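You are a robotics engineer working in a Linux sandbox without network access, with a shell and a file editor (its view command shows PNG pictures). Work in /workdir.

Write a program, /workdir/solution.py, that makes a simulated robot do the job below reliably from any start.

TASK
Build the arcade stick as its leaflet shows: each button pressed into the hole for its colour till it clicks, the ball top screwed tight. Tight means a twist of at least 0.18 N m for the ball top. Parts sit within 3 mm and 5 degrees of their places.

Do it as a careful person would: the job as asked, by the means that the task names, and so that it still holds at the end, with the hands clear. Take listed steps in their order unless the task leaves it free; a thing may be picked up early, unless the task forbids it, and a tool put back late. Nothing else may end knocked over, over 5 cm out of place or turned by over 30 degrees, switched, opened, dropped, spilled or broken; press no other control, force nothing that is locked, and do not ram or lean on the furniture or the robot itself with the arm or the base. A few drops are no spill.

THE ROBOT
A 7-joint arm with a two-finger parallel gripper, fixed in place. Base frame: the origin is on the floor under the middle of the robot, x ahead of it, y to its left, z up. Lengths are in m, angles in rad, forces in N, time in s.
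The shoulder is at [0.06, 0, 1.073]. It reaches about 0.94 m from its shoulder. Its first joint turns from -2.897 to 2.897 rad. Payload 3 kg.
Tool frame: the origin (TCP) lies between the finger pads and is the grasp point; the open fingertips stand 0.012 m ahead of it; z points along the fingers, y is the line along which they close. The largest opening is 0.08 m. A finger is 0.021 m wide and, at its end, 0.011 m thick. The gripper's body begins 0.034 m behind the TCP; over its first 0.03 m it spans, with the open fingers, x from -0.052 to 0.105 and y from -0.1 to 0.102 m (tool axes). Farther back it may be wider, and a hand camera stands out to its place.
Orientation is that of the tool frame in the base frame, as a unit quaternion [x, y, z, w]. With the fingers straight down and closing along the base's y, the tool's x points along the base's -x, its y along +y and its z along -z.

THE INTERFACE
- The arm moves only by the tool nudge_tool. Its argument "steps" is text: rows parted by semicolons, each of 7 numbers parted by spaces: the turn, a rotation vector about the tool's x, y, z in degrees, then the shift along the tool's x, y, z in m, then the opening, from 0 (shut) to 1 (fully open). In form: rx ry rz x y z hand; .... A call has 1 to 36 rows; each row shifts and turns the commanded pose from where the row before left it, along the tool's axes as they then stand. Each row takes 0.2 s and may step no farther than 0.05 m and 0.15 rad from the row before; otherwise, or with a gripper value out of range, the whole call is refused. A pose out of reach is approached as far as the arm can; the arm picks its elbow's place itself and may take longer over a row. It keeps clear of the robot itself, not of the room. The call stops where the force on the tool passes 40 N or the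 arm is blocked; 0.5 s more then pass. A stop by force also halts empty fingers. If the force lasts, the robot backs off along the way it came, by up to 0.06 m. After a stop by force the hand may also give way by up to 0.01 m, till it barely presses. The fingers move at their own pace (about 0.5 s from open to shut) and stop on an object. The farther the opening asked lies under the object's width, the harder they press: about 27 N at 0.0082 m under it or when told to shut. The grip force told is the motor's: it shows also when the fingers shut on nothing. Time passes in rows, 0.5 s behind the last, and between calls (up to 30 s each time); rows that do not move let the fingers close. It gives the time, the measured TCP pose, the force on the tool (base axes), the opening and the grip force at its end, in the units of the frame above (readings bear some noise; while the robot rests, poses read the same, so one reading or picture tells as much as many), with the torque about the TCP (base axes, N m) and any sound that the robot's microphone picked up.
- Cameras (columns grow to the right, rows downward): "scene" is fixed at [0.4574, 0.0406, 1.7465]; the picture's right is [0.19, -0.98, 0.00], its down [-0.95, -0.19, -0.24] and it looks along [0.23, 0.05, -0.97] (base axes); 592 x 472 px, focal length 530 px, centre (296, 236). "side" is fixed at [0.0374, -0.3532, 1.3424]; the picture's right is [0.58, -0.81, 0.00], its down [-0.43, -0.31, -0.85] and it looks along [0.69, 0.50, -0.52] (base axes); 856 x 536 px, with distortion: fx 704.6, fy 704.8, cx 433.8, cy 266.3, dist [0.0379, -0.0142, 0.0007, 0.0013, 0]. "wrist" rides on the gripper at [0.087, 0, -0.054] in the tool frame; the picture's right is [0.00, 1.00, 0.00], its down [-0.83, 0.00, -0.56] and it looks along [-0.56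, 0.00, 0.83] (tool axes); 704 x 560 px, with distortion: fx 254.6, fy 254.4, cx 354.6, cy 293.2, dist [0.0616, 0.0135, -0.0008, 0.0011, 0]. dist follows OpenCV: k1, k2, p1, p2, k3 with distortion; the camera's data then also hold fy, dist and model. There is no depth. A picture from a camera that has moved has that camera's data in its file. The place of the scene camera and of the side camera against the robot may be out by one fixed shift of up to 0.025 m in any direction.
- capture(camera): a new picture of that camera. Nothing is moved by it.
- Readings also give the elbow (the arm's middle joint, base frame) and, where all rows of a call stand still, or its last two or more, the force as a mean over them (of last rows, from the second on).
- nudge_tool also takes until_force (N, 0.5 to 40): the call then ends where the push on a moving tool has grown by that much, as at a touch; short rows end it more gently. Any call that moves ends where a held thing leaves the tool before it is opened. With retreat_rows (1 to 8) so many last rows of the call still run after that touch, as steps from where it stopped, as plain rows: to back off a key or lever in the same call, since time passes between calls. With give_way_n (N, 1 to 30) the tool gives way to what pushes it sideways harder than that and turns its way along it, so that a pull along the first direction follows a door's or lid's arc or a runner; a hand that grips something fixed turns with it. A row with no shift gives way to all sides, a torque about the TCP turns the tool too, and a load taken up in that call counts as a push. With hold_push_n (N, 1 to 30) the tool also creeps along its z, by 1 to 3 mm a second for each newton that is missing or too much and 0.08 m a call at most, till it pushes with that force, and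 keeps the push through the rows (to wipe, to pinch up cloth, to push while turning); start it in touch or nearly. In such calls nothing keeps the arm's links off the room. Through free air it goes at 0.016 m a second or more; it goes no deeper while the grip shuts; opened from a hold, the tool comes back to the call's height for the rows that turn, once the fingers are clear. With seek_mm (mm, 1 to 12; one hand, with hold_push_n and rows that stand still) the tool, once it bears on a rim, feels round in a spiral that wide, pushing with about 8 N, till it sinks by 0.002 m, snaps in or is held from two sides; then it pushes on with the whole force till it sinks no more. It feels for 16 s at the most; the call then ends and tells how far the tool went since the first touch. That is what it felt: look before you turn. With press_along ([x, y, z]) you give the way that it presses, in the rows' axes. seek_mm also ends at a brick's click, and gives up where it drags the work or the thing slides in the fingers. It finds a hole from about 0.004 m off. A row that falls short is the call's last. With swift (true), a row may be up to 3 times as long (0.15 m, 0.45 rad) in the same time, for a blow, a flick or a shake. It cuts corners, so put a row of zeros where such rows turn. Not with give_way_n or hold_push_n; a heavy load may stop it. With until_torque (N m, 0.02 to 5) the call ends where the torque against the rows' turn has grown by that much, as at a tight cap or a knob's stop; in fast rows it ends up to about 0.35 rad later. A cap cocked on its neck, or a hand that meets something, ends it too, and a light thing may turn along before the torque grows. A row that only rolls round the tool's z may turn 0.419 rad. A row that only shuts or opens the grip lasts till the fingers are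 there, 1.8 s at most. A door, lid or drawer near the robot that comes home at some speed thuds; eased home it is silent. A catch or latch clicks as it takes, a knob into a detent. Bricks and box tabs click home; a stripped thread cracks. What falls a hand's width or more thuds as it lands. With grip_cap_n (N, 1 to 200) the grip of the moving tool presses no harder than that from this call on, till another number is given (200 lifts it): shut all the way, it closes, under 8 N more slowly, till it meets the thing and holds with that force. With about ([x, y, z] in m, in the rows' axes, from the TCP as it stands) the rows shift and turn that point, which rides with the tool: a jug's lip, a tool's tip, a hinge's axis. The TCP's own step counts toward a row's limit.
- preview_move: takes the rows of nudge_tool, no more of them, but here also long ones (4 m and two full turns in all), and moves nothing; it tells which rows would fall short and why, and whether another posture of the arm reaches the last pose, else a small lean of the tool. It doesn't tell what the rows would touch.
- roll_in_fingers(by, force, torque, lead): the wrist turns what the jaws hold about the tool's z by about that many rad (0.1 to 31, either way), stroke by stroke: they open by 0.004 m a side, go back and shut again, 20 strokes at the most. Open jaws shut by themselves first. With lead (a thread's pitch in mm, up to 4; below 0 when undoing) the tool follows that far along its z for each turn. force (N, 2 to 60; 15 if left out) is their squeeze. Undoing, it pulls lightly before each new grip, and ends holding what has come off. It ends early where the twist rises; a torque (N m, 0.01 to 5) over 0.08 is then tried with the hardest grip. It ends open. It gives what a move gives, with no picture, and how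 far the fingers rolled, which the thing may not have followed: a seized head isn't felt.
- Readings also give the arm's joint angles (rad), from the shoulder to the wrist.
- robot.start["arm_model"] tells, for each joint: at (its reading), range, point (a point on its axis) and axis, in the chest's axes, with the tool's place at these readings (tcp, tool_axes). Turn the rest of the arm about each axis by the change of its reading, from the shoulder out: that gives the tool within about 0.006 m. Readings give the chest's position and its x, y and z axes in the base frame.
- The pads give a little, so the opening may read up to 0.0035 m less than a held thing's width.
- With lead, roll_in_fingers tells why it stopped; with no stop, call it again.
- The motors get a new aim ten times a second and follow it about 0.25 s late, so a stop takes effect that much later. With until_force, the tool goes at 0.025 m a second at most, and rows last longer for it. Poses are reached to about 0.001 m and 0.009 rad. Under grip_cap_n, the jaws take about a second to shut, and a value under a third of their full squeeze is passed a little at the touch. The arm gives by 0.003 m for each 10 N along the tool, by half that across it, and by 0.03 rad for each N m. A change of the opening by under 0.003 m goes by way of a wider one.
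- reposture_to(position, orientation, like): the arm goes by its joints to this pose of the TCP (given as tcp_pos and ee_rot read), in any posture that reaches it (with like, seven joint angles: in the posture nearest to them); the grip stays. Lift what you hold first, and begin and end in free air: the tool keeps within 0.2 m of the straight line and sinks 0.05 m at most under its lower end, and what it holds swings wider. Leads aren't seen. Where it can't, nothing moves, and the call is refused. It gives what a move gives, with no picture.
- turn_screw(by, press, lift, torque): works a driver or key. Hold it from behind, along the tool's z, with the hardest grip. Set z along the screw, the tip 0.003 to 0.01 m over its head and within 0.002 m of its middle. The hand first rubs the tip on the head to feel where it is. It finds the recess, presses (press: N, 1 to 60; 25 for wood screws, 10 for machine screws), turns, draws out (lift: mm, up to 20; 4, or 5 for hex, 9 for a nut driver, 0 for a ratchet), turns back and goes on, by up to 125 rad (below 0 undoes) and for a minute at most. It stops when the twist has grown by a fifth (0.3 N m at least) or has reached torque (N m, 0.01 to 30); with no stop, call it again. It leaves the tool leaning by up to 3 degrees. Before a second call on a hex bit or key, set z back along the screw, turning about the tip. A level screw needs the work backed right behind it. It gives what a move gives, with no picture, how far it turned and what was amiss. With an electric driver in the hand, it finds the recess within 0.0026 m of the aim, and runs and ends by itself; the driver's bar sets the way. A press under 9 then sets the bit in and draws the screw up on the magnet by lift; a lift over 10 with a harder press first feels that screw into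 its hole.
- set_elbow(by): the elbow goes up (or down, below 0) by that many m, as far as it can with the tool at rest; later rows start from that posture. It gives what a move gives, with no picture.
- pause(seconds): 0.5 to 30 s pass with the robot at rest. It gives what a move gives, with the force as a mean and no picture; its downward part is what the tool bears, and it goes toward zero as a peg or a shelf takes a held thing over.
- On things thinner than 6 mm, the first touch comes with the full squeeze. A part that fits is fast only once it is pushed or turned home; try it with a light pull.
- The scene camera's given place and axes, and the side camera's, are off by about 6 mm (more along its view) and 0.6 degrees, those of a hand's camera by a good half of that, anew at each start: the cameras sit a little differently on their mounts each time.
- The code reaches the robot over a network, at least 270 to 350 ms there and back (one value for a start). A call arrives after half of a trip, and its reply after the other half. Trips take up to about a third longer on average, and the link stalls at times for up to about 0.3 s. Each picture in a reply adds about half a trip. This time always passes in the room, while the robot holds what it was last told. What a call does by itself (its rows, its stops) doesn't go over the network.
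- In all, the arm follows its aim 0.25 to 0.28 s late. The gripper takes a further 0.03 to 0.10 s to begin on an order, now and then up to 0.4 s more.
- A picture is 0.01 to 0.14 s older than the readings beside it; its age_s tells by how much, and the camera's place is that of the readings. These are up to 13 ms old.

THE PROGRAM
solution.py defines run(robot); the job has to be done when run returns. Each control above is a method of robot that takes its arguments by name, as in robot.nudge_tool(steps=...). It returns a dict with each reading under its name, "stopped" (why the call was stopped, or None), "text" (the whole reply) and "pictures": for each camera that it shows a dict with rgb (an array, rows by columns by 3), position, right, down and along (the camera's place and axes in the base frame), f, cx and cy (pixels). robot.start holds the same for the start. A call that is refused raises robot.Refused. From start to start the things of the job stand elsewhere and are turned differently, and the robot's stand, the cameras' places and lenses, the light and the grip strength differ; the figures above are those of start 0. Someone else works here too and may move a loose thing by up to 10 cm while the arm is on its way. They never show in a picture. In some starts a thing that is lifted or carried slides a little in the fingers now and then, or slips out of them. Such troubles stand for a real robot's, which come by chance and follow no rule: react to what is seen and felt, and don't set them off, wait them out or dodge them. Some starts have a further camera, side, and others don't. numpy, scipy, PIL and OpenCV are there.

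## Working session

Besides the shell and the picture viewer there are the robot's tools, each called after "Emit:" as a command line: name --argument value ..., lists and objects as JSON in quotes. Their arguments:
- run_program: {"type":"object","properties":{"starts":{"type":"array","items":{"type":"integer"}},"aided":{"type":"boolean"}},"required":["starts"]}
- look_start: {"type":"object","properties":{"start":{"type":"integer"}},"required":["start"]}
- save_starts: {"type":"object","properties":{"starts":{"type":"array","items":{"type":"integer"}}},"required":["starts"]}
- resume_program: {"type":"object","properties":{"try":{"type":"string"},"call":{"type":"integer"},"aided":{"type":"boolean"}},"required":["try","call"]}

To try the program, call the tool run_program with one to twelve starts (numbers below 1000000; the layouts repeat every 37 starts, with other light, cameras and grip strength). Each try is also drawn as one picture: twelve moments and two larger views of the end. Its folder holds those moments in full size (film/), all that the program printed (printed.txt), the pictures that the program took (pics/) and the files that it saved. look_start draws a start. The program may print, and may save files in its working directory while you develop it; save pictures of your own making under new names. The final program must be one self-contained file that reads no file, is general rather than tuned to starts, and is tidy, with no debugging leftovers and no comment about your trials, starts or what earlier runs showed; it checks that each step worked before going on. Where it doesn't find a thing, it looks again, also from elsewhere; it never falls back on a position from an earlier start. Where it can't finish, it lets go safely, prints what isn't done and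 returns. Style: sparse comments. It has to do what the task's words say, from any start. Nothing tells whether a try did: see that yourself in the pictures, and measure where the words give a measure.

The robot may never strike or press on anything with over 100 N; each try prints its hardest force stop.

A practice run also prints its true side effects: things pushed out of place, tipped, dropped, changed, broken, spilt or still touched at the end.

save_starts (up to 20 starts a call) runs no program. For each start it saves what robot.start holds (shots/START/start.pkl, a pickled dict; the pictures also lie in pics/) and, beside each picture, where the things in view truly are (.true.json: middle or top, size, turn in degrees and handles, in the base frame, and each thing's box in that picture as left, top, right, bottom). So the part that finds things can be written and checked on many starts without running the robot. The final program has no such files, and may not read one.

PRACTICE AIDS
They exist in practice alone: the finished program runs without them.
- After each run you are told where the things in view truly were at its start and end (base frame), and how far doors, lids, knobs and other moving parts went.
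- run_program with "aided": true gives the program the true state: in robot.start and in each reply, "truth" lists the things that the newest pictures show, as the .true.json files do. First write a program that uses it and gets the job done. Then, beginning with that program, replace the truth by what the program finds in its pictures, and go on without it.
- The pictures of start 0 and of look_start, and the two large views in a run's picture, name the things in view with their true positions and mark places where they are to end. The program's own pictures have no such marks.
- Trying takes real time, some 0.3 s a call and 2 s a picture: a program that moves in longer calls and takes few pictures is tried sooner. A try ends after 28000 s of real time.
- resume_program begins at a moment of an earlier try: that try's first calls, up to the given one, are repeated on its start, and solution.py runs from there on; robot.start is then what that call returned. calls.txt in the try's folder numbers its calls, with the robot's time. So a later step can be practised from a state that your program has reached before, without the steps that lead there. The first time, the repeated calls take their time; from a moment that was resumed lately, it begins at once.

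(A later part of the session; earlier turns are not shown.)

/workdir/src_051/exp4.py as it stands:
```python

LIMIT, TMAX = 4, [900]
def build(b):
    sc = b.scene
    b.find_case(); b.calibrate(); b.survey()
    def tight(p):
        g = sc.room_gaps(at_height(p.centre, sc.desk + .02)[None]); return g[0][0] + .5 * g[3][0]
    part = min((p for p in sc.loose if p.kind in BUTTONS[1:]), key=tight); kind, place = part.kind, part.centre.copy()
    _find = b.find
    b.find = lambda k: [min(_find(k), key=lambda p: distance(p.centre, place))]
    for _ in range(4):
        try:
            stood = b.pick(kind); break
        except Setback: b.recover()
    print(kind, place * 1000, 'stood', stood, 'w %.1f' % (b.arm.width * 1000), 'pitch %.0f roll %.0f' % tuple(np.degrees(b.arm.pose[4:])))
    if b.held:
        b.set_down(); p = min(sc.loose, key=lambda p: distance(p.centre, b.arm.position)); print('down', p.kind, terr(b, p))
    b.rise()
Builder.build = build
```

```bash
cd /workdir && ls -la src && cat src/exp4.py && cat /tmp/s0.log /tmp/s1.log 2>/dev/null | tail -20; ls -la /tmp/stand*.pkl; ps aux | grep t14 | head
```

```text
total 140
drwxr-xr-x  2 agent agent  4096 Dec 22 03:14 .
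drwxr-xr-x 15 agent agent  4096 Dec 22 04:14 ..
-rw-r--r--  1 agent agent 47724 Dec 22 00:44 a_see.py
-rw-r--r--  1 agent agent  9578 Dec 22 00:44 b_arm.py
-rw-r--r--  1 agent agent 40961 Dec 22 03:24 c_job.py
-rw-r--r--  1 agent agent  6371 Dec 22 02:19 dbg.py
-rw-r--r--  1 agent agent   985 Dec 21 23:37 exp.py
-rw-r--r--  1 agent agent  2203 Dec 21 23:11 exp2.py
-rw-r--r--  1 agent agent  1751 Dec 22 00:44 exp3.py
-rw-r--r--  1 agent agent   996 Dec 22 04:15 exp4.py
-rw-r--r--  1 agent agent    14 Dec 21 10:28 oracle.py

def build(b):
    sc, arm = b.scene, b.arm
    def q(tag): print(tag, ' '.join('%.2f' % v for v in arm.joints), arm.position * 1000)
    az = np.radians(28.)
    def twist(n, sign=1):
        for _ in range(n):
            for r, s in ((.62, 0), (.62, 2.6), (.37, 2.6), (.37, 0))[::sign]: arm.move(b.polar(az, r, .24, s))
    arm.move(b.polar(az, .45, .3))
    for n, sign in ((1, 1), (2, -1), (3, 1)):
        twist(n, sign); arm.move(b.polar(az, .54, .3)); arm.read(b.robot.set_elbow(by=.3)); q('perch')
        arm.reposture(b.polar(az, .44, .3), 0.); q(' repos')
    for t in (.7, -.7, 0):
        arm.move(b.polar(az, .54, .3)); arm.reposture(b.polar(az, .44, .3), t); q('twist %.1f' % t)
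    for n, sign, r in ((1, 1, .36), (2, -1, .36), (2, 1, .41)):
        twist(n, sign); arm.move(b.polar(az, r, .24, 2.)); q('high')
        arm.read(b.robot.set_elbow(by=.3)); q(' elbow')
        arm.move(b.polar(az, r, .125, 2.)); q(' down'); arm.move(b.polar(az, r, .24, 2.))
Builder.build = build
-rw-r--r-- 1 agent agent 1148967 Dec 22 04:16 /tmp/stand0.pkl
-rw-r--r-- 1 agent agent 1029711 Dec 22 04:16 /tmp/stand1.pkl
agent     7995  0.0  0.0   4320  2660 ?        S    04:16   0:00 grep t14
```

```bash
cd /workdir && cat src/b_arm.py && cat build.py
```

```text
MAST = np.array([-0.165, 0.17])  # the scene camera's, on the robot's stand
STRAIGHT = 0.47  # the elbow's angle at full stretch


def poses_of(positions, yaw, pitch=0.0, roll=0.0):
    """Poses of the tool. A pitch above zero lifts the camera's side of the hand, a roll lifts one finger."""
    return np.stack(np.broadcast_arrays(*np.moveaxis(positions, -1, 0), yaw, pitch, roll), -1)


def tool_axes(poses):
    yaw, pitch, roll = poses[..., 3], poses[..., 4:5], poses[..., 5:]
    ahead = np.stack([np.cos(yaw), np.sin(yaw), np.zeros_like(yaw)], -1)
    up = np.cos(roll) * UP + np.sin(roll) * np.cross(UP, ahead)
    return np.stack([np.sin(pitch) * up - np.cos(pitch) * ahead, np.cross(up, ahead),
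                     -np.cos(pitch) * up - np.sin(pitch) * ahead], -1)


def raised(pose, by):
    return pose + by * np.eye(6)[2]


def at_height(poses, z):
    poses = np.array(poses, float)
    poses[..., 2] = z
    return poses


def hand_points(gap):
    """Surface points of the fingers, the palm, the camera on its stalk and the box opposite."""
    across = np.linspace(-102, 102, 19)
    x, y = lattice([-29, -19, -10, 0, 10, 19, 29], across).T
    back = np.maximum(np.interp(np.abs(x), [10, 19, 29], [23, 26, 31]), np.interp(np.abs(y), [66, 102], [23, 37]))
    palm = np.c_[x, y, -back]
    pieces = [palm, lattice([-33], across, [-38, -53, -68, -84, -100]), lattice([33], across, [-38, -60, -100]),
              lattice([-53, -42], np.linspace(-24, 24, 5), [-47, -60, -72, -85]), lattice([45, 60], [0], [-60]),
              lattice([72, 83, 94, 105], np.linspace(-16, 16, 4), [-49, -78])]
    return np.concatenate([np.concatenate(pieces) * MM, *finger_points(gap)])


class Arm:
    """Moves the tool, and foresees how the joints will follow it."""

    def __init__(self, robot):
        self.robot, self.heard, self.mounts = robot, "", []
        start, model = robot.start, robot.start["arm_model"]
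        chest, axes = np.array(start["chest position"]), np.array(start["chest axes"])
        self.rest, self.limits = np.array(model["at"]), np.array(model["range"])
        self.pivots, self.pivot_axes = chest + model["point"] @ axes, unit(model["axis"] @ axes)
        self.rest_tool = chest + model["tcp"] @ axes, (model["tool_axes"] @ axes).T
        self.shoulder, self.limits[3, 0] = self.pivots[0], STRAIGHT
        self.read(start)
        self.gap = self.width

    def read(self, reply):
        self.position, self.axes = np.array(reply["tcp_pos"]), Rotation.from_quat(reply["ee_rot"]).as_matrix()
        self.joints, self.width = np.array(reply["joint angles"]), reply["grip_width"]
        self.listen(reply)
        return reply["stopped"] or ("a pose is out of reach" if "out of reach" in reply["text"] else None)

    def listen(self, reply):
        self.heard += "".join(line for line in reply["text"].splitlines() if line.startswith("heard"))
        return reply

    def bearing(self, poses):
        return np.arctan2(poses[..., 1] - self.shoulder[1], poses[..., 0] - self.shoulder[0])

    def unwound(self, poses):
        """The poses with the yaws at which the wrist's last joint reaches them."""
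        poses = np.array(poses, float)
        middle = self.bearing(poses) - self.limits[6].mean()
        poses[..., 3] = middle + wrap(poses[..., 3] - middle)
        return poses

    @property
    def pose(self):
        yaw, middle = np.arctan2(-self.axes[0, 1], self.axes[1, 1]), self.bearing(self.position) - self.joints[6]
        pitch, roll = np.arctan2(self.axes[2, 0], -self.axes[2, 2]), -np.arcsin(self.axes[2, 1])
        return poses_of(self.position, middle + wrap(yaw - middle), pitch, roll)

    def capture(self):
        """A wrist picture. The camera's place is read more finely than the tool's, so it renews that too."""
        picture = self.listen(self.robot.capture(camera="wrist"))["pictures"]["wrist"]
        view = View(picture, self.position, self.axes, self.width)
        position, axes = view.given
        self.mounts.append(axes.T @ np.c_[self.axes, self.position - position])
        mount = np.mean(self.mounts, 0)
        self.axes = view.tool_axes = Rotation.from_matrix(axes @ mount[:, :3]).as_matrix()
        self.position = view.tool_position = position + axes @ mount[:, 3]
        return view

    def follow(self, poses, **options):
        """Takes one row to each pose; gives the reason if it was stopped."""
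        for first in range(0, len(poses), 34):
            position, axes, rows = self.position, self.axes, []
            for pose in poses[first:first + 34]:
                turned = tool_axes(pose)
                turn = Rotation.from_matrix(axes.T @ turned).as_rotvec(degrees=True)
                rows.append([*turn, *(pose[:3] - position) @ axes])
                position, axes = pose[:3], turned
            stopped = self.nudge(rows + [[0] * 6] * 2, **options)
            if stopped:
                return stopped
        return None

    def nudge(self, rows, **options):
        steps = ";".join(" ".join(f"{value:.6f}" for value in (*row, min(self.gap / 0.08, 1))) for row in rows)
        return self.read(self.robot.nudge_tool(steps=steps, **options))

    def move(self, *waypoints, step=0.03, **options):
        poses, last = [], self.pose
        for goal in waypoints:
            change = goal - last
            turn = 9 * Rotation.from_matrix(tool_axes(last).T @ tool_axes(last + change / 9)).magnitude()
            rows = max(np.linalg.norm(change[:3]) / step, turn / 0.11)
            if rows > 0.02 or goal is waypoints[-1]:
                poses += list(np.linspace(last, goal, int(np.ceil(rows)) + 1 + (rows == 0))[1:])
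                last = goal
        return self.follow(poses, **options)

    def grip(self, gap):
        self.gap = gap
        self.nudge([[0] * 6] * 2)

    def chain(self, joints):
        """The pivots, their axes and the tool's place for each row of joint angles."""
        turn, shift, pivots, axes = np.tile(np.eye(3), (len(joints), 1, 1)), np.zeros((len(joints), 3)), [], []
        for pivot, axis, angles in zip(self.pivots, self.pivot_axes, (joints - self.rest).T):
            pivots.append(turn @ pivot + shift)
            axes.append(turn @ axis)
            turn = turn @ Rotation.from_rotvec(angles[:, None] * axis).as_matrix()
            shift = pivots[-1] - turn @ pivot
        return np.stack(pivots, 1), np.stack(axes, 1), turn @ self.rest_tool[0] + shift, turn @ self.rest_tool[1]

    def outline(self, pivots, axes, position, turn):
        """The centres of balls that hold the forearm and the wrist, and how far they are clear of the robot."""
        wrist, forearm, side = pivots[:, 4], axes[:, 4], axes[:, 5]
        balls = np.array([wrist + 0.1 * side, wrist + 0.08 * side - 0.09 * forearm, pivots[:, 3]]
                         + [wrist - back * forearm for back in (0, 0.18, 0.28)]
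                         + [position - back * turn[..., 2] for back in (0.135, 0.18, 0.225)])
        offsets = [balls[..., :2] - MAST] + [balls - self.shoulder - hub * axes[:, 1] for hub in (-0.07, 0.07)]
        return balls, np.min([np.linalg.norm(offset, axis=2) for offset in offsets], (0, 1)) - 0.125

    def foresee(self, paths, granted):
        """For each path of poses: whether the joints can follow it, the arm's outline on the way and the elbow's bend
        at its end. The first few poses are taken for granted."""
        joints, slacks, outlines = np.tile(self.joints, (len(paths), 1)), [], []
        model_error = self.chain(self.joints[None])[2] - self.position
        for poses in paths.transpose(1, 0, 2):
            for _ in range(3):
                pivots, axes, position, turn = self.chain(joints)
                error = np.c_[poses[:, :3] + model_error - position,
                              Rotation.from_matrix(tool_axes(poses) @ turn.transpose(0, 2, 1)).as_rotvec()]
                rates = np.concatenate([np.cross(axes, position[:, None] - pivots), axes], 2)
                pull = np.linalg.solve(rates.transpose(0, 2, 1) @ rates + 1e-5 * np.eye(6), error[..., None])
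                joints = joints + np.clip((rates @ pull)[..., 0], -0.5, 0.5)
                joints[:, 3] = np.maximum(joints[:, 3], STRAIGHT + 0.05)
            balls, clear = self.outline(pivots, axes, position, turn)
            slacks.append(np.c_[joints - self.limits[:, 0] - 0.06, self.limits[:, 1] - 0.06 - joints, clear,
                                3 * MM - np.abs(error)])
            outlines.append(balls)
        able = (np.min(slacks[granted:], 0) > np.minimum(slacks[granted - 1] - 2 * MM, 0)).all(1)
        return able, np.transpose(outlines, (2, 0, 1, 3)), joints[:, 3] - STRAIGHT

    def is_twisted(self):
        return abs(self.joints[2]) > 0.6

    def reposture(self, pose, twist):
        """Goes to a pose by the joints, with the upper arm twisted about itself as asked."""
        bearing = self.bearing(pose)
        like = [bearing - twist, self.joints[1], twist, self.joints[3], 0, 1.1, bearing - pose[3]]
        try:
            self.read(self.robot.reposture_to(position=pose[:3].tolist(), like=[float(angle) for angle in like],
                                              orientation=Rotation.from_matrix(tool_axes(pose)).as_quat().tolist()))
        except self.robot.Refused:
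            pass

    def set_twist(self, twist):
        """Raises the elbow first: an upright upper arm twists without swinging the rest about."""
        if self.is_twisted():
            self.read(self.robot.set_elbow(by=0.3))
        self.reposture(self.pose, twist)
import sys
parts=['a_see','b_arm','c_job']+sys.argv[1:]
text=''.join(open(f'src/{p}.py').read() for p in parts)
compile(text,'solution.py','exec')
open('solution.py','w').write(text); print('built',parts,text.count('\n'),'lines')
```

Emit:
run_program --starts '[404]' --aided true

```text
start 404: the program ran to its end; ended at 274 s after 72 calls; force stops 0; side effects: none; picture: runs/052_start404/film.png
truly, at the start (base frame, m): arcade stick case middle [0.46, 0.204, 0.786], turned 17.0 degrees; shaft sleeve middle [0.381, 0.47, 0.754], turned 37.0 degrees; dust washer middle [0.568, 0.485, 0.763], turned -90.0 degrees; arcade button middle [0.463, 0.472, 0.753], turned 105.0 degrees; arcade button middle [0.653, 0.501, 0.753], turned 21.0 degrees; arcade button middle [0.414, 0.538, 0.753], turned 167.0 degrees; arcade button middle [0.295, 0.584, 0.753], turned -10.0 degrees; arcade button middle [0.303, 0.412, 0.753], turned -76.0 degrees; arcade button middle [0.648, 0.622, 0.753], turned -6.0 degrees; arcade button middle [0.387, 0.605, 0.753], turned 10.0 degrees; arcade button middle [0.486, 0.578, 0.753], turned 174.0 degrees; small start button middle [0.37, 0.42, 0.753], turned 41.0 degrees; ball top middle [0.634, 0.387, 0.756], turned -53.0 degrees; peg stand middle [0.568, 0.49, 0.753], turned -90.0 degrees
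truly, at the end (base frame, m): arcade stick case middle [0.46, 0.204, 0.786], turned 17.0 degrees; shaft sleeve middle [0.381, 0.47, 0.754], turned 37.0 degrees; dust washer middle [0.568, 0.485, 0.763], turned -90.0 degrees; arcade button middle [0.463, 0.472, 0.753], turned 105.0 degrees; arcade button middle [0.653, 0.501, 0.753], turned 21.0 degrees; arcade button middle [0.414, 0.538, 0.753], turned 167.0 degrees; arcade button middle [0.295, 0.584, 0.753], turned -10.0 degrees; arcade button middle [0.303, 0.412, 0.753], turned -76.0 degrees; arcade button middle [0.648, 0.622, 0.753], turned -6.0 degrees; arcade button middle [0.387, 0.605, 0.753], turned 10.0 degrees; arcade button middle [0.486, 0.578, 0.753], turned 174.0 degrees; small start button middle [0.37, 0.42, 0.753], turned 41.0 degrees; ball top middle [0.634, 0.387, 0.756], turned -53.0 degrees; memory stick middle [0.448, 0.019, 0.769], turned -90.0 degrees; thumb nut middle [0.325, 0.02, 0.762], turned -90.0 degrees; memory stick middle [0.448, -0.031, 0.769], turned -90.0 degrees
perch 0.10 0.01 0.39 2.13 -0.01 0.99 0.01 [ 538.   254.2 1040.8]
 repos 0.43 -0.29 0.06 2.47 0.02 0.96 -0.01 [ 448.4  206.3 1039.8]
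perch 2.16 -0.10 -1.65 2.14 -0.11 1.00 0.08 [ 535.8  254.1 1039.6]
 repos 0.43 -0.29 0.05 2.47 0.02 0.96 -0.01 [ 448.3  206.9 1040.1]
perch -1.75 -0.02 2.23 2.13 0.02 0.99 -0.02 [ 537.9  254.  1040.4]
 repos 0.43 -0.29 0.05 2.47 0.02 0.96 -0.02 [ 448.3  206.5 1040.1]
twist 0.7 0.12 -0.31 0.35 2.47 0.13 0.96 -0.10 [ 448.4  205.6 1039.8]
twist -0.7 0.84 -0.31 -0.34 2.47 -0.12 0.96 0.09 [ 448.   206.4 1040.3]
twist 0.0 0.43 -0.29 0.06 2.47 0.02 0.96 -0.02 [ 448.3  206.6 1039.5]
high 0.09 -0.48 0.43 2.78 0.26 0.83 -2.20 [377.5 168.4 980. ]
 elbow 0.27 -0.46 0.23 2.78 0.14 0.81 -2.10 [377.5 168.4 980. ]
 down 0.24 -0.10 0.26 2.85 0.07 0.39 -2.04 [378.9 170.  865.5]
high 2.65 0.78 -2.13 2.73 0.76 1.04 -2.58 [378.6 168.2 978.6]
 elbow 2.85 0.61 -2.32 2.76 0.56 0.92 -2.42 [378.7 168.1 978.4]
 down 2.42 0.38 -1.76 2.81 0.79 0.55 -2.55 [376.7 169.1 867.6]
high 1.21 -0.37 -0.73 2.63 -0.34 0.82 -1.75 [421.7 192.9 979.8]
 elbow 1.00 -0.32 -0.52 2.63 -0.22 0.80 -1.84 [422.2 192.5 979.7]
 down 1.05 0.02 -0.56 2.70 0.03 0.42 -2.02 [422.5 192.2 864.5]
The arcade stick is built.
calls 72 pics 0 simt 273.8 cpu 1
```

```bash
cd /workdir && cat src/c_job.py
```

```text
class Failed(Exception):
    """The job cannot be finished."""


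class Setback(Exception):
    """A step went wrong and is to be begun again."""


class Blocked(Setback):
    """There seems to be no free way."""


class Misfit(Setback):
    """A button sits askew in its hole."""


TIGHT = 0.26
CRUISE = 0.14
ROOM_GAPS, DESK_GAP = slice(4), 4  # columns of Scene.gaps
UPRIGHT_REACH = 0.54  # where the upper arm stands upright
WRIST_RADIUS = 0.056
CAMERA_OFFSET = 0.087  # along the tool's x
SLOW = 2 * MM  # a row's step where something might be touched
YAWS = np.radians(np.arange(0, 360, 7.5))
PITCHES = np.radians(np.arange(-35, 55, 5))


def upright_pitch(axis):
    """The pitch at which an axis, given in the tool's frame, is most nearly upright."""
    return np.arctan2(axis[..., 0], 0.2 * axis[..., 1] ** 2 - axis[..., 2])


class Builder:
    def __init__(self, robot):
        self.robot, self.arm, self.scene = robot, Arm(robot), Scene()
        self.held = None  # a Part in the tool's frame
        self.held_width, self.heap, self.false_starts = 0.0, None, 0
        self.failed_grasps = []

    # Looking and moving

    def carried(self):
        if self.held is None:
            return None
        return Part(self.held.kind, self.arm.position + self.arm.axes @ self.held.centre, self.arm.axes @ self.held.axis)

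    def look(self):
        return self.scene.prepare(self.arm.capture())

    def observe(self):
        view = self.look()
        view.case_seen = self.scene.update(view, self.carried())
        return view

    def polar(self, bearing, radius, height, spin=0.0, pitch=0.0):
        place = at_height(self.arm.shoulder + radius * about_z(bearing)[:, 0], self.scene.desk + height)
        return poses_of(place, bearing + spin, pitch)

    def hub(self):
        return self.polar(self.arm.bearing(self.scene.case), 0.42, 0.2)

    def gaps(self, poses, gap, but=None):
        batches = np.array_split(poses, len(poses) // 200 + 1)
        hands = (some[:, None, :3] + hand_points(gap) @ tool_axes(some).transpose(0, 2, 1) for some in batches)
        return np.concatenate([self.scene.gaps(points, but) for points in hands])

    def routes(self, goals, by_hub):
        """Waypoints to each goal: up, across (turning at the hub if asked) and down."""
        here, cruise = np.tile(self.arm.pose, (len(goals), 1)), self.scene.desk + CRUISE
        up, over = (at_height(poses, np.maximum(poses[:, 2], cruise)) for poses in (here, goals))
        if not by_hub:
            there = self.is_over(goals)
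            up[there], over[there] = here[there], at_height(goals[there], here[0, 2])
            return np.stack([here, up, over, goals], 1)
        hub = self.hub()
        turns = [poses_of(hub[:3], poses[:, 3] - self.arm.bearing(poses) + hub[3], *poses.T[4:]) for poses in (here, goals)]
        return np.stack([here, up, *turns, over, goals], 1)

    def strain(self, paths, granted):
        """For each path: whether the arm can follow it clear of the room, and how cramped or stretched it ends."""
        able, balls, bend = self.arm.foresee(paths, granted)
        room = np.min(self.scene.room_gaps(balls)[::3], (0, 3)) - WRIST_RADIUS
        room[:, -1] = self.scene.gaps(balls[:, -1]).min(1) + 5 * MM - WRIST_RADIUS
        able &= room.min(1) > min(8 * MM, room[:, 0].max())
        return able, np.clip(1 - room[:, -1] / 0.03, 0, 1) ** 2 + 2 * np.clip(1 - bend / 0.5, 0, 1) ** 2

    def plan(self, goals, costs, gap, but=None, wanted=8 * MM, margin_cut=0.0):
        """The cheapest goal that the arm can get to without touching anything: its index and its route."""
        goals = self.arm.unwound(goals)
        gaps = self.gaps(goals, gap, but)
        gaps[:, ROOM_GAPS] += margin_cut
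        costs = costs + (np.clip(1 - gaps / wanted, 0, 1) ** 2).sum(1)
        costs = costs + 0.08 * np.abs(goals[:, 3] - self.arm.bearing(goals) + self.arm.joints[6])
        order, least, best = [i for i in np.argsort(costs) if gaps[i].min() > 0], np.inf, None
        while order and least > costs[order[0]] + 0.4:
            batch, order, options = order[:60], order[60:], []
            for by_hub in (False, True):
                routes = self.routes(goals[batch], by_hub)
                counts = (3, 8, 16, 8, 4) if by_hub else (3, 24, 4)
                paths = np.concatenate([np.linspace(routes[:, k], routes[:, k + 1], n + 1, axis=1)[:, 1:]
                                        for k, n in enumerate(counts)], 1)
                able, strain = self.strain(paths, counts[0])
                options += [(costs[batch[k]] + strain[k] + 0.15 * by_hub, batch[k], routes[k], paths[k, 2:-3])
                            for k in np.flatnonzero(able)]
            for cost, index, route, path in sorted(options, key=lambda option: option[0]):
                if cost < least:
                    across = self.gaps(path, max(gap, self.arm.width)).min(1)
                    if across.min() > min(across[0], across[-1], 6 * MM) - MM:
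                        least, best = cost, (index, route)
        if best is None:
            raise Blocked("no free way")
        return best

    def move(self, *waypoints, **options):
        """Moves through free air."""
        stopped = self.arm.move(*waypoints, **options)
        self.check_hold()
        if stopped:
            raise Setback(stopped)

    def feel(self, goal, step=SLOW, force=4.0):
        """Goes sideways, then slowly up or down to a pose, and tells whether something was touched on the way."""
        stopped = self.arm.move(at_height(goal, self.arm.position[2]), goal, step=step, until_force=force)
        self.check_hold()
        return bool(stopped)

    def check_hold(self):
        if self.held and self.arm.width < 0.5 * self.held_width:
            self.scene.lose(self.held.kind)
            caught_on_edge = self.held.kind == "washer" and self.arm.width > 0.4 * MM
            self.held = Part("washer", np.zeros(3), np.array([0, 1.0, 0])) if caught_on_edge else None
            self.held_width = self.arm.width
            raise Setback("the part slipped")

    def travel(self, goals, costs=0.0):
        _, route = self.plan(np.atleast_2d(goals), costs, self.arm.width, wanted=30 * MM)
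        self.move(*route[1:])

    def is_over(self, goals):
        change = goals - self.arm.pose
        return (np.linalg.norm(change[..., :2], axis=-1) < 10 * MM) & (np.abs(wrap(change[..., 3:])).max(-1) < 0.04)

    def yaws(self):
        """The yaws to choose from, and a bonus for keeping the present one."""
        across = self.scene.walls[0][0]
        yaws = np.append(YAWS + np.arctan2(across[1], across[0]), self.arm.pose[3])
        bonus = np.append(np.zeros(len(YAWS)), -0.3)
        if self.held and self.held.kind == "ball":
            spin = wrap(yaws - self.arm.bearing(to_world(self.scene.case, SHAFT)) - 2.6)
            return yaws[np.abs(spin) < 0.7], bonus[np.abs(spin) < 0.7]
        return yaws, bonus

    def rise(self):
        self.arm.move(at_height(self.arm.pose, max(self.arm.position[2], self.scene.desk + CRUISE)), step=0.015)

    def regroup(self, twist=0.0):
        """Takes the hand into the open and sets the elbow anew."""
        perch = self.polar(self.arm.bearing(self.scene.case), UPRIGHT_REACH, 0.3)
        try:
            self.travel(perch)
        except Setback:
            self.rise()
            self.arm.move(self.routes(perch[None], True)[0, 2], perch)
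        self.arm.set_twist(twist)

    # Surveying

    def find_case(self):
        scene, camera = self.scene, self.robot.start["pictures"]["scene"]
        middle = self.arm.bearing(camera["position"] + camera["along"] * (scene.desk - camera["position"][2])
                                  / camera["along"][2])
        for turn in np.radians([0, -30, 30, -65, 65]):
            self.swing_to(middle + turn)
            view = self.look()
            scene.take_white(view)
            case, share, _ = scene.search_case(scene.prepare(view), view.hand, (0, 1, 2, 3))
            if share > 0.6:
                scene.case, scene.desk = case, case[2] - CASE_HEIGHT
                return
        raise Failed("the case is nowhere to be seen")

    def swing_to(self, bearing):
        """Goes round the robot to a place high over the desk."""
        arm, here = self.arm, self.arm.pose
        start = arm.bearing(here)
        first = [start, distance(here, arm.shoulder), here[2] - self.scene.desk, here[3] - start, here[4]]
        way = [self.polar(*place) for place in np.linspace(first, [bearing, 0.36, 0.44, 0, 0], 7)[1:]]
        if arm.move(*way):
            arm.reposture(way[-1], arm.joints[2])
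        if arm.is_twisted():
            arm.move(self.polar(bearing, UPRIGHT_REACH, 0.4))
            arm.set_twist(0.0)
            arm.move(way[-1])

    def calibrate(self):
        """Looks at the panel with the hand turned and pitched, which shows how the camera really sits."""
        scene, views, traced = self.scene, [], []
        shots = [(0, 0, 0.30), (0, 0, 0.20), (0, 30, 0.19), (90, 0, 0.17), (170, 0, 0.17), (170, -25, 0.19), (90, 15, 0.2)]
        for spin, pitch, height in shots * 4:
            radius = max(distance(scene.case, self.arm.shoulder), 0.41)
            pose = self.polar(self.arm.bearing(scene.case), radius, height, *np.radians([spin, pitch]))
            pose[:2] -= 0.02 * tool_axes(pose)[:2, 0]
            if self.arm.move(pose) and distance(self.arm.position, pose) > 0.15:
                continue
            view = self.look()
            case, share, edges = scene.search_case(view, view.hand, (0, 1, 2, 3))
            if share < 0.6:
                continue
            if distance(case, scene.case) > 0.02 or abs(wrap(case[3] - scene.case[3])) > 0.04:
                views, traced = [], []
            scene.case = case
            scene.take_white(view)
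            views, traced = views[1 - len(shots):] + [view], traced[1 - len(shots):] + [edges]
            if len(views) == len(shots) and scene.calibrate(views, traced):
                return
        raise Failed("the camera could not be brought over the case and calibrated")

    def survey(self):
        """Maps the desk from high up, then looks it over from nearer."""
        scene, views = self.scene, []
        bearing = self.arm.bearing(scene.case)
        self.arm.move(at_height(self.arm.pose, scene.desk + 0.3))
        for turn in np.radians([-25, 0, 25]):
            self.swing_to(bearing + turn)
            views.append(self.look())
        self.arm.move(at_height(poses_of(scene.case[:3], bearing), scene.desk + 0.32))
        views.append(self.look())
        for view in views:
            scene.locate_case(view)
            scene.locate_stand(view)
            scene.gather(view)
        if not scene.map_desk(self.arm.shoulder):
            raise Failed("the desk could not be made out")
        for view in views:
            scene.update(view)
        self.heap = np.median([part.centre for part in scene.loose if part.kind in COLOURS] or [scene.case[:3]], 0)
        for _ in self.tour(0.15, 0.0, 0.33, over_case=False):
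            pass

    def tour(self, spread, spin, extent, over_case=True):
        """Looks over the desk round the parts, and yields after each picture."""
        scene = self.scene
        points = scene.grid.points[::4, ::4].reshape(-1, 3)
        reach, away = (np.linalg.norm(points[:, :2] - place[:2], axis=1) for place in (self.arm.shoulder, self.heap))
        covered = np.min([scene.grid.read(image, points) for image in (scene.to_mat, scene.to_sheet, -scene.off_desk)], 0)
        beside_case = box_distance(to_local(scene.case, points), CASE_HALF) > 0
        unseen = points[(covered > 0.015) & (reach < 0.9) & (away < extent) & (beside_case | over_case)]
        while len(unseen):
            near = np.linalg.norm(unseen[:, None] - unseen, axis=2) < spread
            best = np.argmax(near.sum(1) / (0.2 + np.linalg.norm(unseen - self.heap, axis=1)))
            target, unseen = unseen[near[best]].mean(0), unseen[~near[best]]
            view = near[best].sum() > 15 and self.view_from_above(target, spread + 0.07, spin)
            if view:
                self.remap([view])
                yield view

    def remap(self, views):
        for view in filter(None, views):
            self.scene.gather(view)
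        self.scene.map_desk(self.arm.shoulder)

    def find(self, kind):
        """The loose parts of a kind that have been seen from two sides, the nearest first."""
        tours = chain(self.tour(0.13, 0.0, 0.45), self.tour(0.12, np.pi, 0.45), self.tour(0.15, np.pi / 2, 0.8))
        tried = []
        while True:
            def tries(part):
                return sum(distance(part.centre, place) < 0.06 for place in tried)

            parts = [part for part in self.scene.loose if part.kind == kind and (part.confirmed or tries(part) < 3)]
            parts = [part for part in parts if part.panel] or sorted(parts, key=lambda part: -part.match)
            parts = sorted(parts[:self.scene.count_loose(kind)], key=lambda part: distance(part.centre, self.arm.position))
            if any(part.confirmed for part in parts):
                return [part for part in parts if part.confirmed]
            if parts:
                self.view_from_above(parts[0].centre, 0.2, tries(parts[0]) * np.pi / 2)
                tried.append(parts[0].centre)
            elif next(tours, None) is None:
                raise Failed(f"no {kind} part can be found")

    def view_from_above(self, target, height, spin, pitched=True):
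        offsets = np.r_[[[0, 0]], 0.06 * circle(6), 0.12 * circle(8)]
        choices = lattice(np.arange(len(offsets)), np.radians([-60, 0, 60, 120, 180]), np.radians([0, 30]))
        shift = offsets[choices[:, 0].astype(int)]
        goals = poses_of(np.c_[target[:2] + shift, np.full(len(shift), self.scene.desk + height)],
                         self.arm.bearing(target) + choices[:, 1], choices[:, 2])
        try:
            self.travel(goals, 10 * np.linalg.norm(shift, axis=1) + 0.4 * np.abs(choices[:, 1] - spin)
                        + np.abs(choices[:, 2] - pitched * spin / 6))
        except Setback:
            return None
        return self.observe()

    def look_at_case(self):
        for height in (0.24, 0.36):
            view = self.view_from_above(self.scene.case[:3], height, 0.0)
            if view and view.case_seen:
                return view
        return None

    # Picking and placing

    def grasps(self, part, skew, gap, off_middle, rolls):
        """Tool poses that grip a part, their costs, and the part's axis as each takes it. A lying part that is
        taken askew turns in the fingers, till they hold it by its sides or by its ends."""
        shape, (yaws, bonus) = part.shape, self.yaws()
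        if part.kind == "ball":
            part = replace(part, axis=self.scene.ball_axis)
        axes = np.tile(part.axis, (len(yaws), 1))
        if not part.stands:
            squares = np.arctan2(part.axis[1], part.axis[0]) + np.array([0, np.pi])
< truncated lines 314-502 >
... * [1, 0, 1], axis @ arm.axes)
        self.held_width = arm.width
        if part.panel and self.feel(raised(arm.pose, 0.02), MM, 6.0):
            self.let_go(gap)
            raise Setback("the part is wedged")
        self.move(at_height(arm.pose, scene.desk + CRUISE))
        return axis[2] > 0.95 and not awkward

    def pick_upright(self, kind, straight=False):
        """Picks a part up; one that lies is first stood up, and one that needs it is taken again from straight above."""
        for _ in range(10):
            stood = self.pick(kind)
            if stood and (not straight or abs(upright_pitch(self.held.axis)) < 0.03):
                return
            if self.held:
                self.set_down()
            if kind == "ball" and self.scene.ball_axis[2] < 1:
                self.inspect_ball()
        raise Setback("the part cannot be stood up")

    def let_go(self, gap):
        self.held = None
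        self.arm.grip(gap)

    def holding_at(self, centres, yaws, pitch):
        """Tool poses that bring the held part's centre to these places."""
        poses = poses_of(centres, yaws, pitch)
        poses[:, :3] -= tool_axes(poses) @ self.held.centre
        return poses

    def room_at(self, spots, but=None):
        """The room round places on the desk, and how awkward each is for the hand."""
        scene = self.scene
        reach = np.linalg.norm(spots[:, :2] - self.arm.shoulder[:2], axis=1)
        room = np.delete(scene.gaps(spots[:, None], but), DESK_GAP, 1)
        room = np.c_[room, -scene.grid.read(scene.off_desk, spots)]
        return room.min(1), 80 * (np.clip(0.13 - room, 0, 1) ** 2).sum(1) + 6 * np.clip(np.abs(reach - 0.48) - 0.1, 0, 1)

    def free_spots(self):
        """Some places on the desk with room all round, and their costs."""
        spots = self.scene.grid.points[::4, ::4].reshape(-1, 3)
        room, costs = self.room_at(spots)
        costs += 0.2 * np.linalg.norm(spots[:, :2] - self.arm.position[:2], axis=1) + 10 * (room < 0.03)
        best = []
        for i in np.argsort(costs):
            if len(best) < 8 and all(distance(spots[i], spots[other]) > 0.045 for other in best):
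                best.append(i)
        return spots[best], costs[best]

    def set_down(self):
        """Puts the held part on a free piece of desk, as upright as the hand allows."""
        arm, scene, part = self.arm, self.scene, self.held
        gap, wanted = self.held_width + 8 * MM, upright_pitch(part.axis)
        topples = part.kind != "ball" and not PITCHES[0] - 0.25 < wanted < PITCHES[-1] + 0.25
        if topples:  # it is laid down at another place, pointing at the robot, where the hand can lean far
            wanted -= np.copysign(np.pi / 2, wanted)
        origin = arm.position
        pitches = np.append(PITCHES, np.clip(wanted, PITCHES[0], PITCHES[-1]))
        for stage in range(6):
            spots, costs = self.free_spots()
            spot, yaw, pitch = lattice(np.arange(len(spots)), np.append(YAWS[::2], arm.pose[3]), pitches).T
            spot = spot.astype(int)
            goals = self.holding_at(spots[spot], yaw, pitch)
            goals[:, 2] -= ((part.points - part.centre) @ tool_axes(goals)[:, 2].T).min(0)
            costs = costs + topples * (np.linalg.norm(spots[:, :2] - origin[:2], axis=1) < 0.04)
            costs = costs[spot] + 3 * np.abs(pitch - wanted) + topples * np.abs(np.sin(yaw - arm.bearing(goals)))
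            _, route = self.plan(goals, costs - 0.5 * self.is_over(goals), gap)
            if stage and self.is_over(route[-1]):
                break
            self.move(*route[1:-1])
            self.observe()
        if not self.feel(raised(route[-1], 6 * MM)):
            self.feel(raised(route[-1], -2 * MM), 0.6 * MM, 2.0)
        placed = self.carried()
        placed.axis = UP if placed.axis[2] > 0.9 else placed.axis
        if part.kind == "ball":
            scene.ball_axis, scene.ball_evidence, placed.axis = placed.axis, 0.3, UP
        placed.confirmed, placed.sight = placed.stands, UP
        scene.loose.append(placed)
        self.let_go(gap)
        if part.kind == "washer" and not placed.stands:  # it is tipped off its edge
            self.move(arm.pose + np.pad(0.015 * arm.axes[:, 1], (0, 3)), step=SLOW)
        self.move(raised(arm.pose, 0.03), step=0.01)
        self.observe()

    def inspect_ball(self):
        """Looks at the ball from low down, on one side after another, till its hole shows clearly."""
        scene, pitches = self.scene, np.radians([-30, -25, -20, -10, 0])
        for yaw in np.arctan2(scene.ball_axis[1], scene.ball_axis[0]) + np.radians([0, 60, 120, 180, 240, 300]):
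            if scene.ball_evidence > 0.4:
                break
            ball = self.find("ball")[0]
            goals = poses_of(ball.centre + 8 * MM * UP, yaw, pitches)
            try:
                _, route = self.plan(goals, 4 * pitches, 0.08, ball)
            except Setback:
                continue
            self.arm.gap = 0.08
            self.move(*route[1:-1])
            self.observe()
            if any(part.kind == "ball" and distance(part.centre, ball.centre) < 8 * MM for part in scene.loose):
                self.feel(route[-1])
                scene.follow_ball(self.look(), ball)

    def line_up(self, local, entry, heights):
        """Brings the held part over a place of the case, its underside just over the entry height. Gives the
        pose at which the underside would be level with the panel, and the least of the heights that is free."""
        arm, scene, stage = self.arm, self.scene, 0
        for _ in range(10):
            yaws, bonus = self.yaws()
            which, height = lattice(np.arange(len(yaws)), heights).T
            which = which.astype(int)
            centres = to_world(scene.case, local) + (height[:, None] + self.held.shape.height / 2) * UP
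            index, route = self.plan(self.holding_at(centres, yaws[which], upright_pitch(self.held.axis)),
                                     bonus[which] + 150 * (height - min(heights)), self.held_width + 6 * MM)
            level = raised(route[-1], -height[index])
            if not self.is_over(level) or stage == 0:
                self.move(*route[1:-1])
                stage = 1
            elif stage == 1 or distance(arm.position, level) > 3 * MM:
                if self.feel(raised(level, entry + 9 * MM)):
                    raise Setback("something is in the way")
                stage = 2
            else:
                return level, height[index]
            if not self.observe().case_seen:
                if stage == 1:
                    self.look_at_case()
                stage = 0
        raise Setback("the case cannot be made out")

    def seek(self):
        """Feels for the way in with the held part, and pushes it lightly down."""
        self.arm.nudge([[0] * 6] * 2, hold_push_n=3, seek_mm=5, press_along=(-UP @ self.arm.axes).tolist())
        self.check_hold()

    def insert(self, local, entry, lip, heights):
        """Lowers the held part past the lip on which it could catch, and lets it go."""
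        arm = self.arm
        for _ in range(3):
            level, lowest = self.line_up(local, entry, heights)
            if self.feel(raised(level, lowest), MM, 2.5):
                self.seek()
            if arm.position[2] - level[2] < max(lip - 3 * MM, lowest + 1.5 * MM):
                self.let_go(self.held_width + 6 * MM)
                self.move(raised(arm.pose, 0.02), step=0.01)
                return
            self.move(raised(level, entry + 9 * MM), step=0.005)
        raise Setback("the part does not go in")

    def press_home(self, hole):
        """Presses a button with the shut fingers till it clicks."""
        arm, scene = self.arm, self.scene
        top = to_world(scene.case, HOLES[hole]) + (SHAPES["teal"].height - BUTTON_DEPTH + 12 * MM) * UP
        yaws, bonus = self.yaws()
        _, route = self.plan(poses_of(top + 4 * MM * UP, yaws), bonus, 0.0)
        goal, arm.gap = raised(route[-1], -4 * MM), 0.0
        self.move(*route[1:-1], raised(goal, 0.02))
        for force in (4, 10, 18, 26):
            touched = "snap" in arm.heard or self.feel(raised(goal, -0.01), MM, force)
            proud = arm.position[2] - goal[2]
            if "snap" in arm.heard or not touched or proud > 7 * MM:
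                break
            self.move(raised(arm.pose, 5 * MM))
        self.move(raised(goal, 0.03))
        if "snap" not in arm.heard and abs(proud) > 1.5 * MM:  # flush under the hardest press, it had clicked before
            raise Misfit("the button does not click")

    def start_thread(self):
        """Sets the ball on the shaft and turns it till a light pull shows that the thread has taken."""
        arm = self.arm
        for _ in range(2):
            level, _ = self.line_up(SHAFT, SHAFT_HEIGHT, [SHAFT_HEIGHT - 10 * MM])
            if not self.feel(raised(level, SHAFT_HEIGHT - 9 * MM), 0.6 * MM, 2.0):
                raise Setback("the ball does not meet the shaft")
            touch = arm.position[2]
            self.seek()
            self.look()
            if arm.position[2] < max(touch, level[2] + SHAFT_HEIGHT) - 2.5 * MM:
                turns = np.linspace(0, -3.0, 16)[1:]
                arm.follow(self.holding_at(self.carried().centre, arm.pose[3] + turns, arm.pose[4]), hold_push_n=4)
                self.check_hold()
                top = arm.position[2]
                if self.feel(raised(arm.pose, 5 * MM), 0.5 * MM, 3.0):
                    self.move(at_height(arm.pose, top))
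                    return True
            self.move(raised(arm.pose, 0.015), step=0.005)
        return False

    def tighten(self):
        """Screws the ball down till the twist reaches TIGHT."""
        arm = self.arm
        if not self.held:
            yaws, bonus = self.yaws()
            centre = to_world(self.scene.case, STEPS[-1][1]) + 5 * MM * UP
            _, route = self.plan(poses_of(centre, yaws), bonus, 0.05)
            arm.gap = 0.05
            self.move(*route[1:-1])
            if self.feel(route[-1]):
                raise Setback("the fingers met something")
        self.held = None
        for _ in range(4):
            stopped = arm.read(self.robot.roll_in_fingers(by=20, force=20, torque=TIGHT, lead=1.0))
            if stopped:
                break
        arm.grip(0.05)
        self.move(raised(arm.pose, 0.06), step=0.01)
        if "torque asked for" not in (stopped or ""):
            raise Setback(stopped or "the ball does not get tight")

    def bring(self, step):
        kind = STEPS[step][0]
        self.pick_upright(kind, straight=kind == "ball")
        self.arm.heard = ""
        if kind in BUTTONS:
            self.insert(HOLES[step], 0.0, 0.0, np.array([-11, -9, -7, -5, -3.5]) * MM)
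        elif kind == "sleeve":
            self.insert(SHAFT, SHAFT_HEIGHT, 25 * MM, np.array([4]) * MM)
        elif kind == "washer":
            self.insert(SHAFT, SHAFT_HEIGHT, 28 * MM, np.array([8, 10, 12, 15, 18]) * MM)
        elif not self.start_thread():
            self.set_down()
            self.false_starts += 1
            self.scene.ball_evidence = 0.25 / self.false_starts  # a wrong guess, too, turns the hole into view
            self.inspect_ball()
            raise Setback("the thread does not take")

    def is_in_place(self, step):
        """Looks for a step's part on the case, if need be from several sides."""
        for spin in (0.0, np.pi / 2, np.pi):
            view = self.view_from_above(to_world(self.scene.case, STEPS[step][1]), 0.19, spin)
            if view and view.case_seen and self.scene.shows_in_place(view, step):
                return True
        return False

    def has_strayed(self, step, trouble):
        """Looks for a step's part on the case but off its place, and notes it to be picked."""
        scene, (kind, local) = self.scene, STEPS[step]
        views = [self.view_from_above(scene.case[:3], 0.21, spin, False) for spin in np.radians([-60, 60, 180])]
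        if isinstance(trouble, Blocked):
            self.remap(views)
        scene.loose = [part for part in scene.loose if not part.panel]
        stray = sum(map(bool, views)) > 1 and scene.find_stray(list(filter(None, views)), kind)
        place = to_world(scene.case, local)
        if isinstance(trouble, Misfit):
            stray = stray or Part(kind, place + 12 * MM * UP, blur=0.0, sight=UP, confirmed=True, panel=scene.case[2])
        elif not stray or np.linalg.norm(stray.centre - place) < (14 * MM if kind == "ball" else 6 * MM):
            return False
        elif sum(p.kind == kind and p.match > max(stray.match, 0.85) for p in scene.loose) >= scene.count_loose(kind):
            return False  # all of its kind show more plainly on the desk
        scene.loose = [part for part in scene.loose if distance(part.centre, stray.centre) > 0.02] + [stray]
        scene.lose(kind)
        return True

    def fit(self, step):
        """Does one step of the leaflet. After a setback the part may be on the case already."""
        kind, reason = STEPS[step][0], None
        for _ in range(12):
            try:
                if reason:
                    self.recover()
                if not reason or self.has_strayed(step, reason) or not self.is_in_place(step):
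                    self.bring(step)
                if kind in BUTTONS:
                    return self.press_home(step)
                if kind == "ball":
                    self.tighten()
                if self.is_in_place(step):
                    return None
                raise Setback("the part is not seen in its place")
            except Setback as setback:
                reason = setback
        raise Failed(reason)

    def recover(self):
        self.rise()
        self.check_hold()
        self.observe()
        self.regroup()
        self.look_at_case()
        if self.held:
            self.set_down()

    def build(self):
        self.find_case()
        self.calibrate()
        self.survey()
        while self.scene.done < len(STEPS):
            self.fit(self.scene.done)
            self.scene.done += 1

    def withdraw(self):
        """Puts down what the hand holds and takes the hand clear."""
        self.rise()
        if self.held:
            try:
                self.set_down()
            except Setback:
                self.arm.move(at_height(self.arm.pose, self.scene.desk), step=MM, until_force=3)
                self.let_go(self.held_width + 8 * MM)
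            self.rise()


def run(robot):
    builder = Builder(robot)
    try:
        builder.build()
        print("The arcade stick is built.")
    except (Failed, Setback, robot.Refused) as trouble:
        print(f"Stopped: {trouble}.")
        print("Not done:", ", ".join(kind + " button" * (kind in BUTTONS) for kind, _ in STEPS[builder.scene.done:]))
        builder.withdraw()
```

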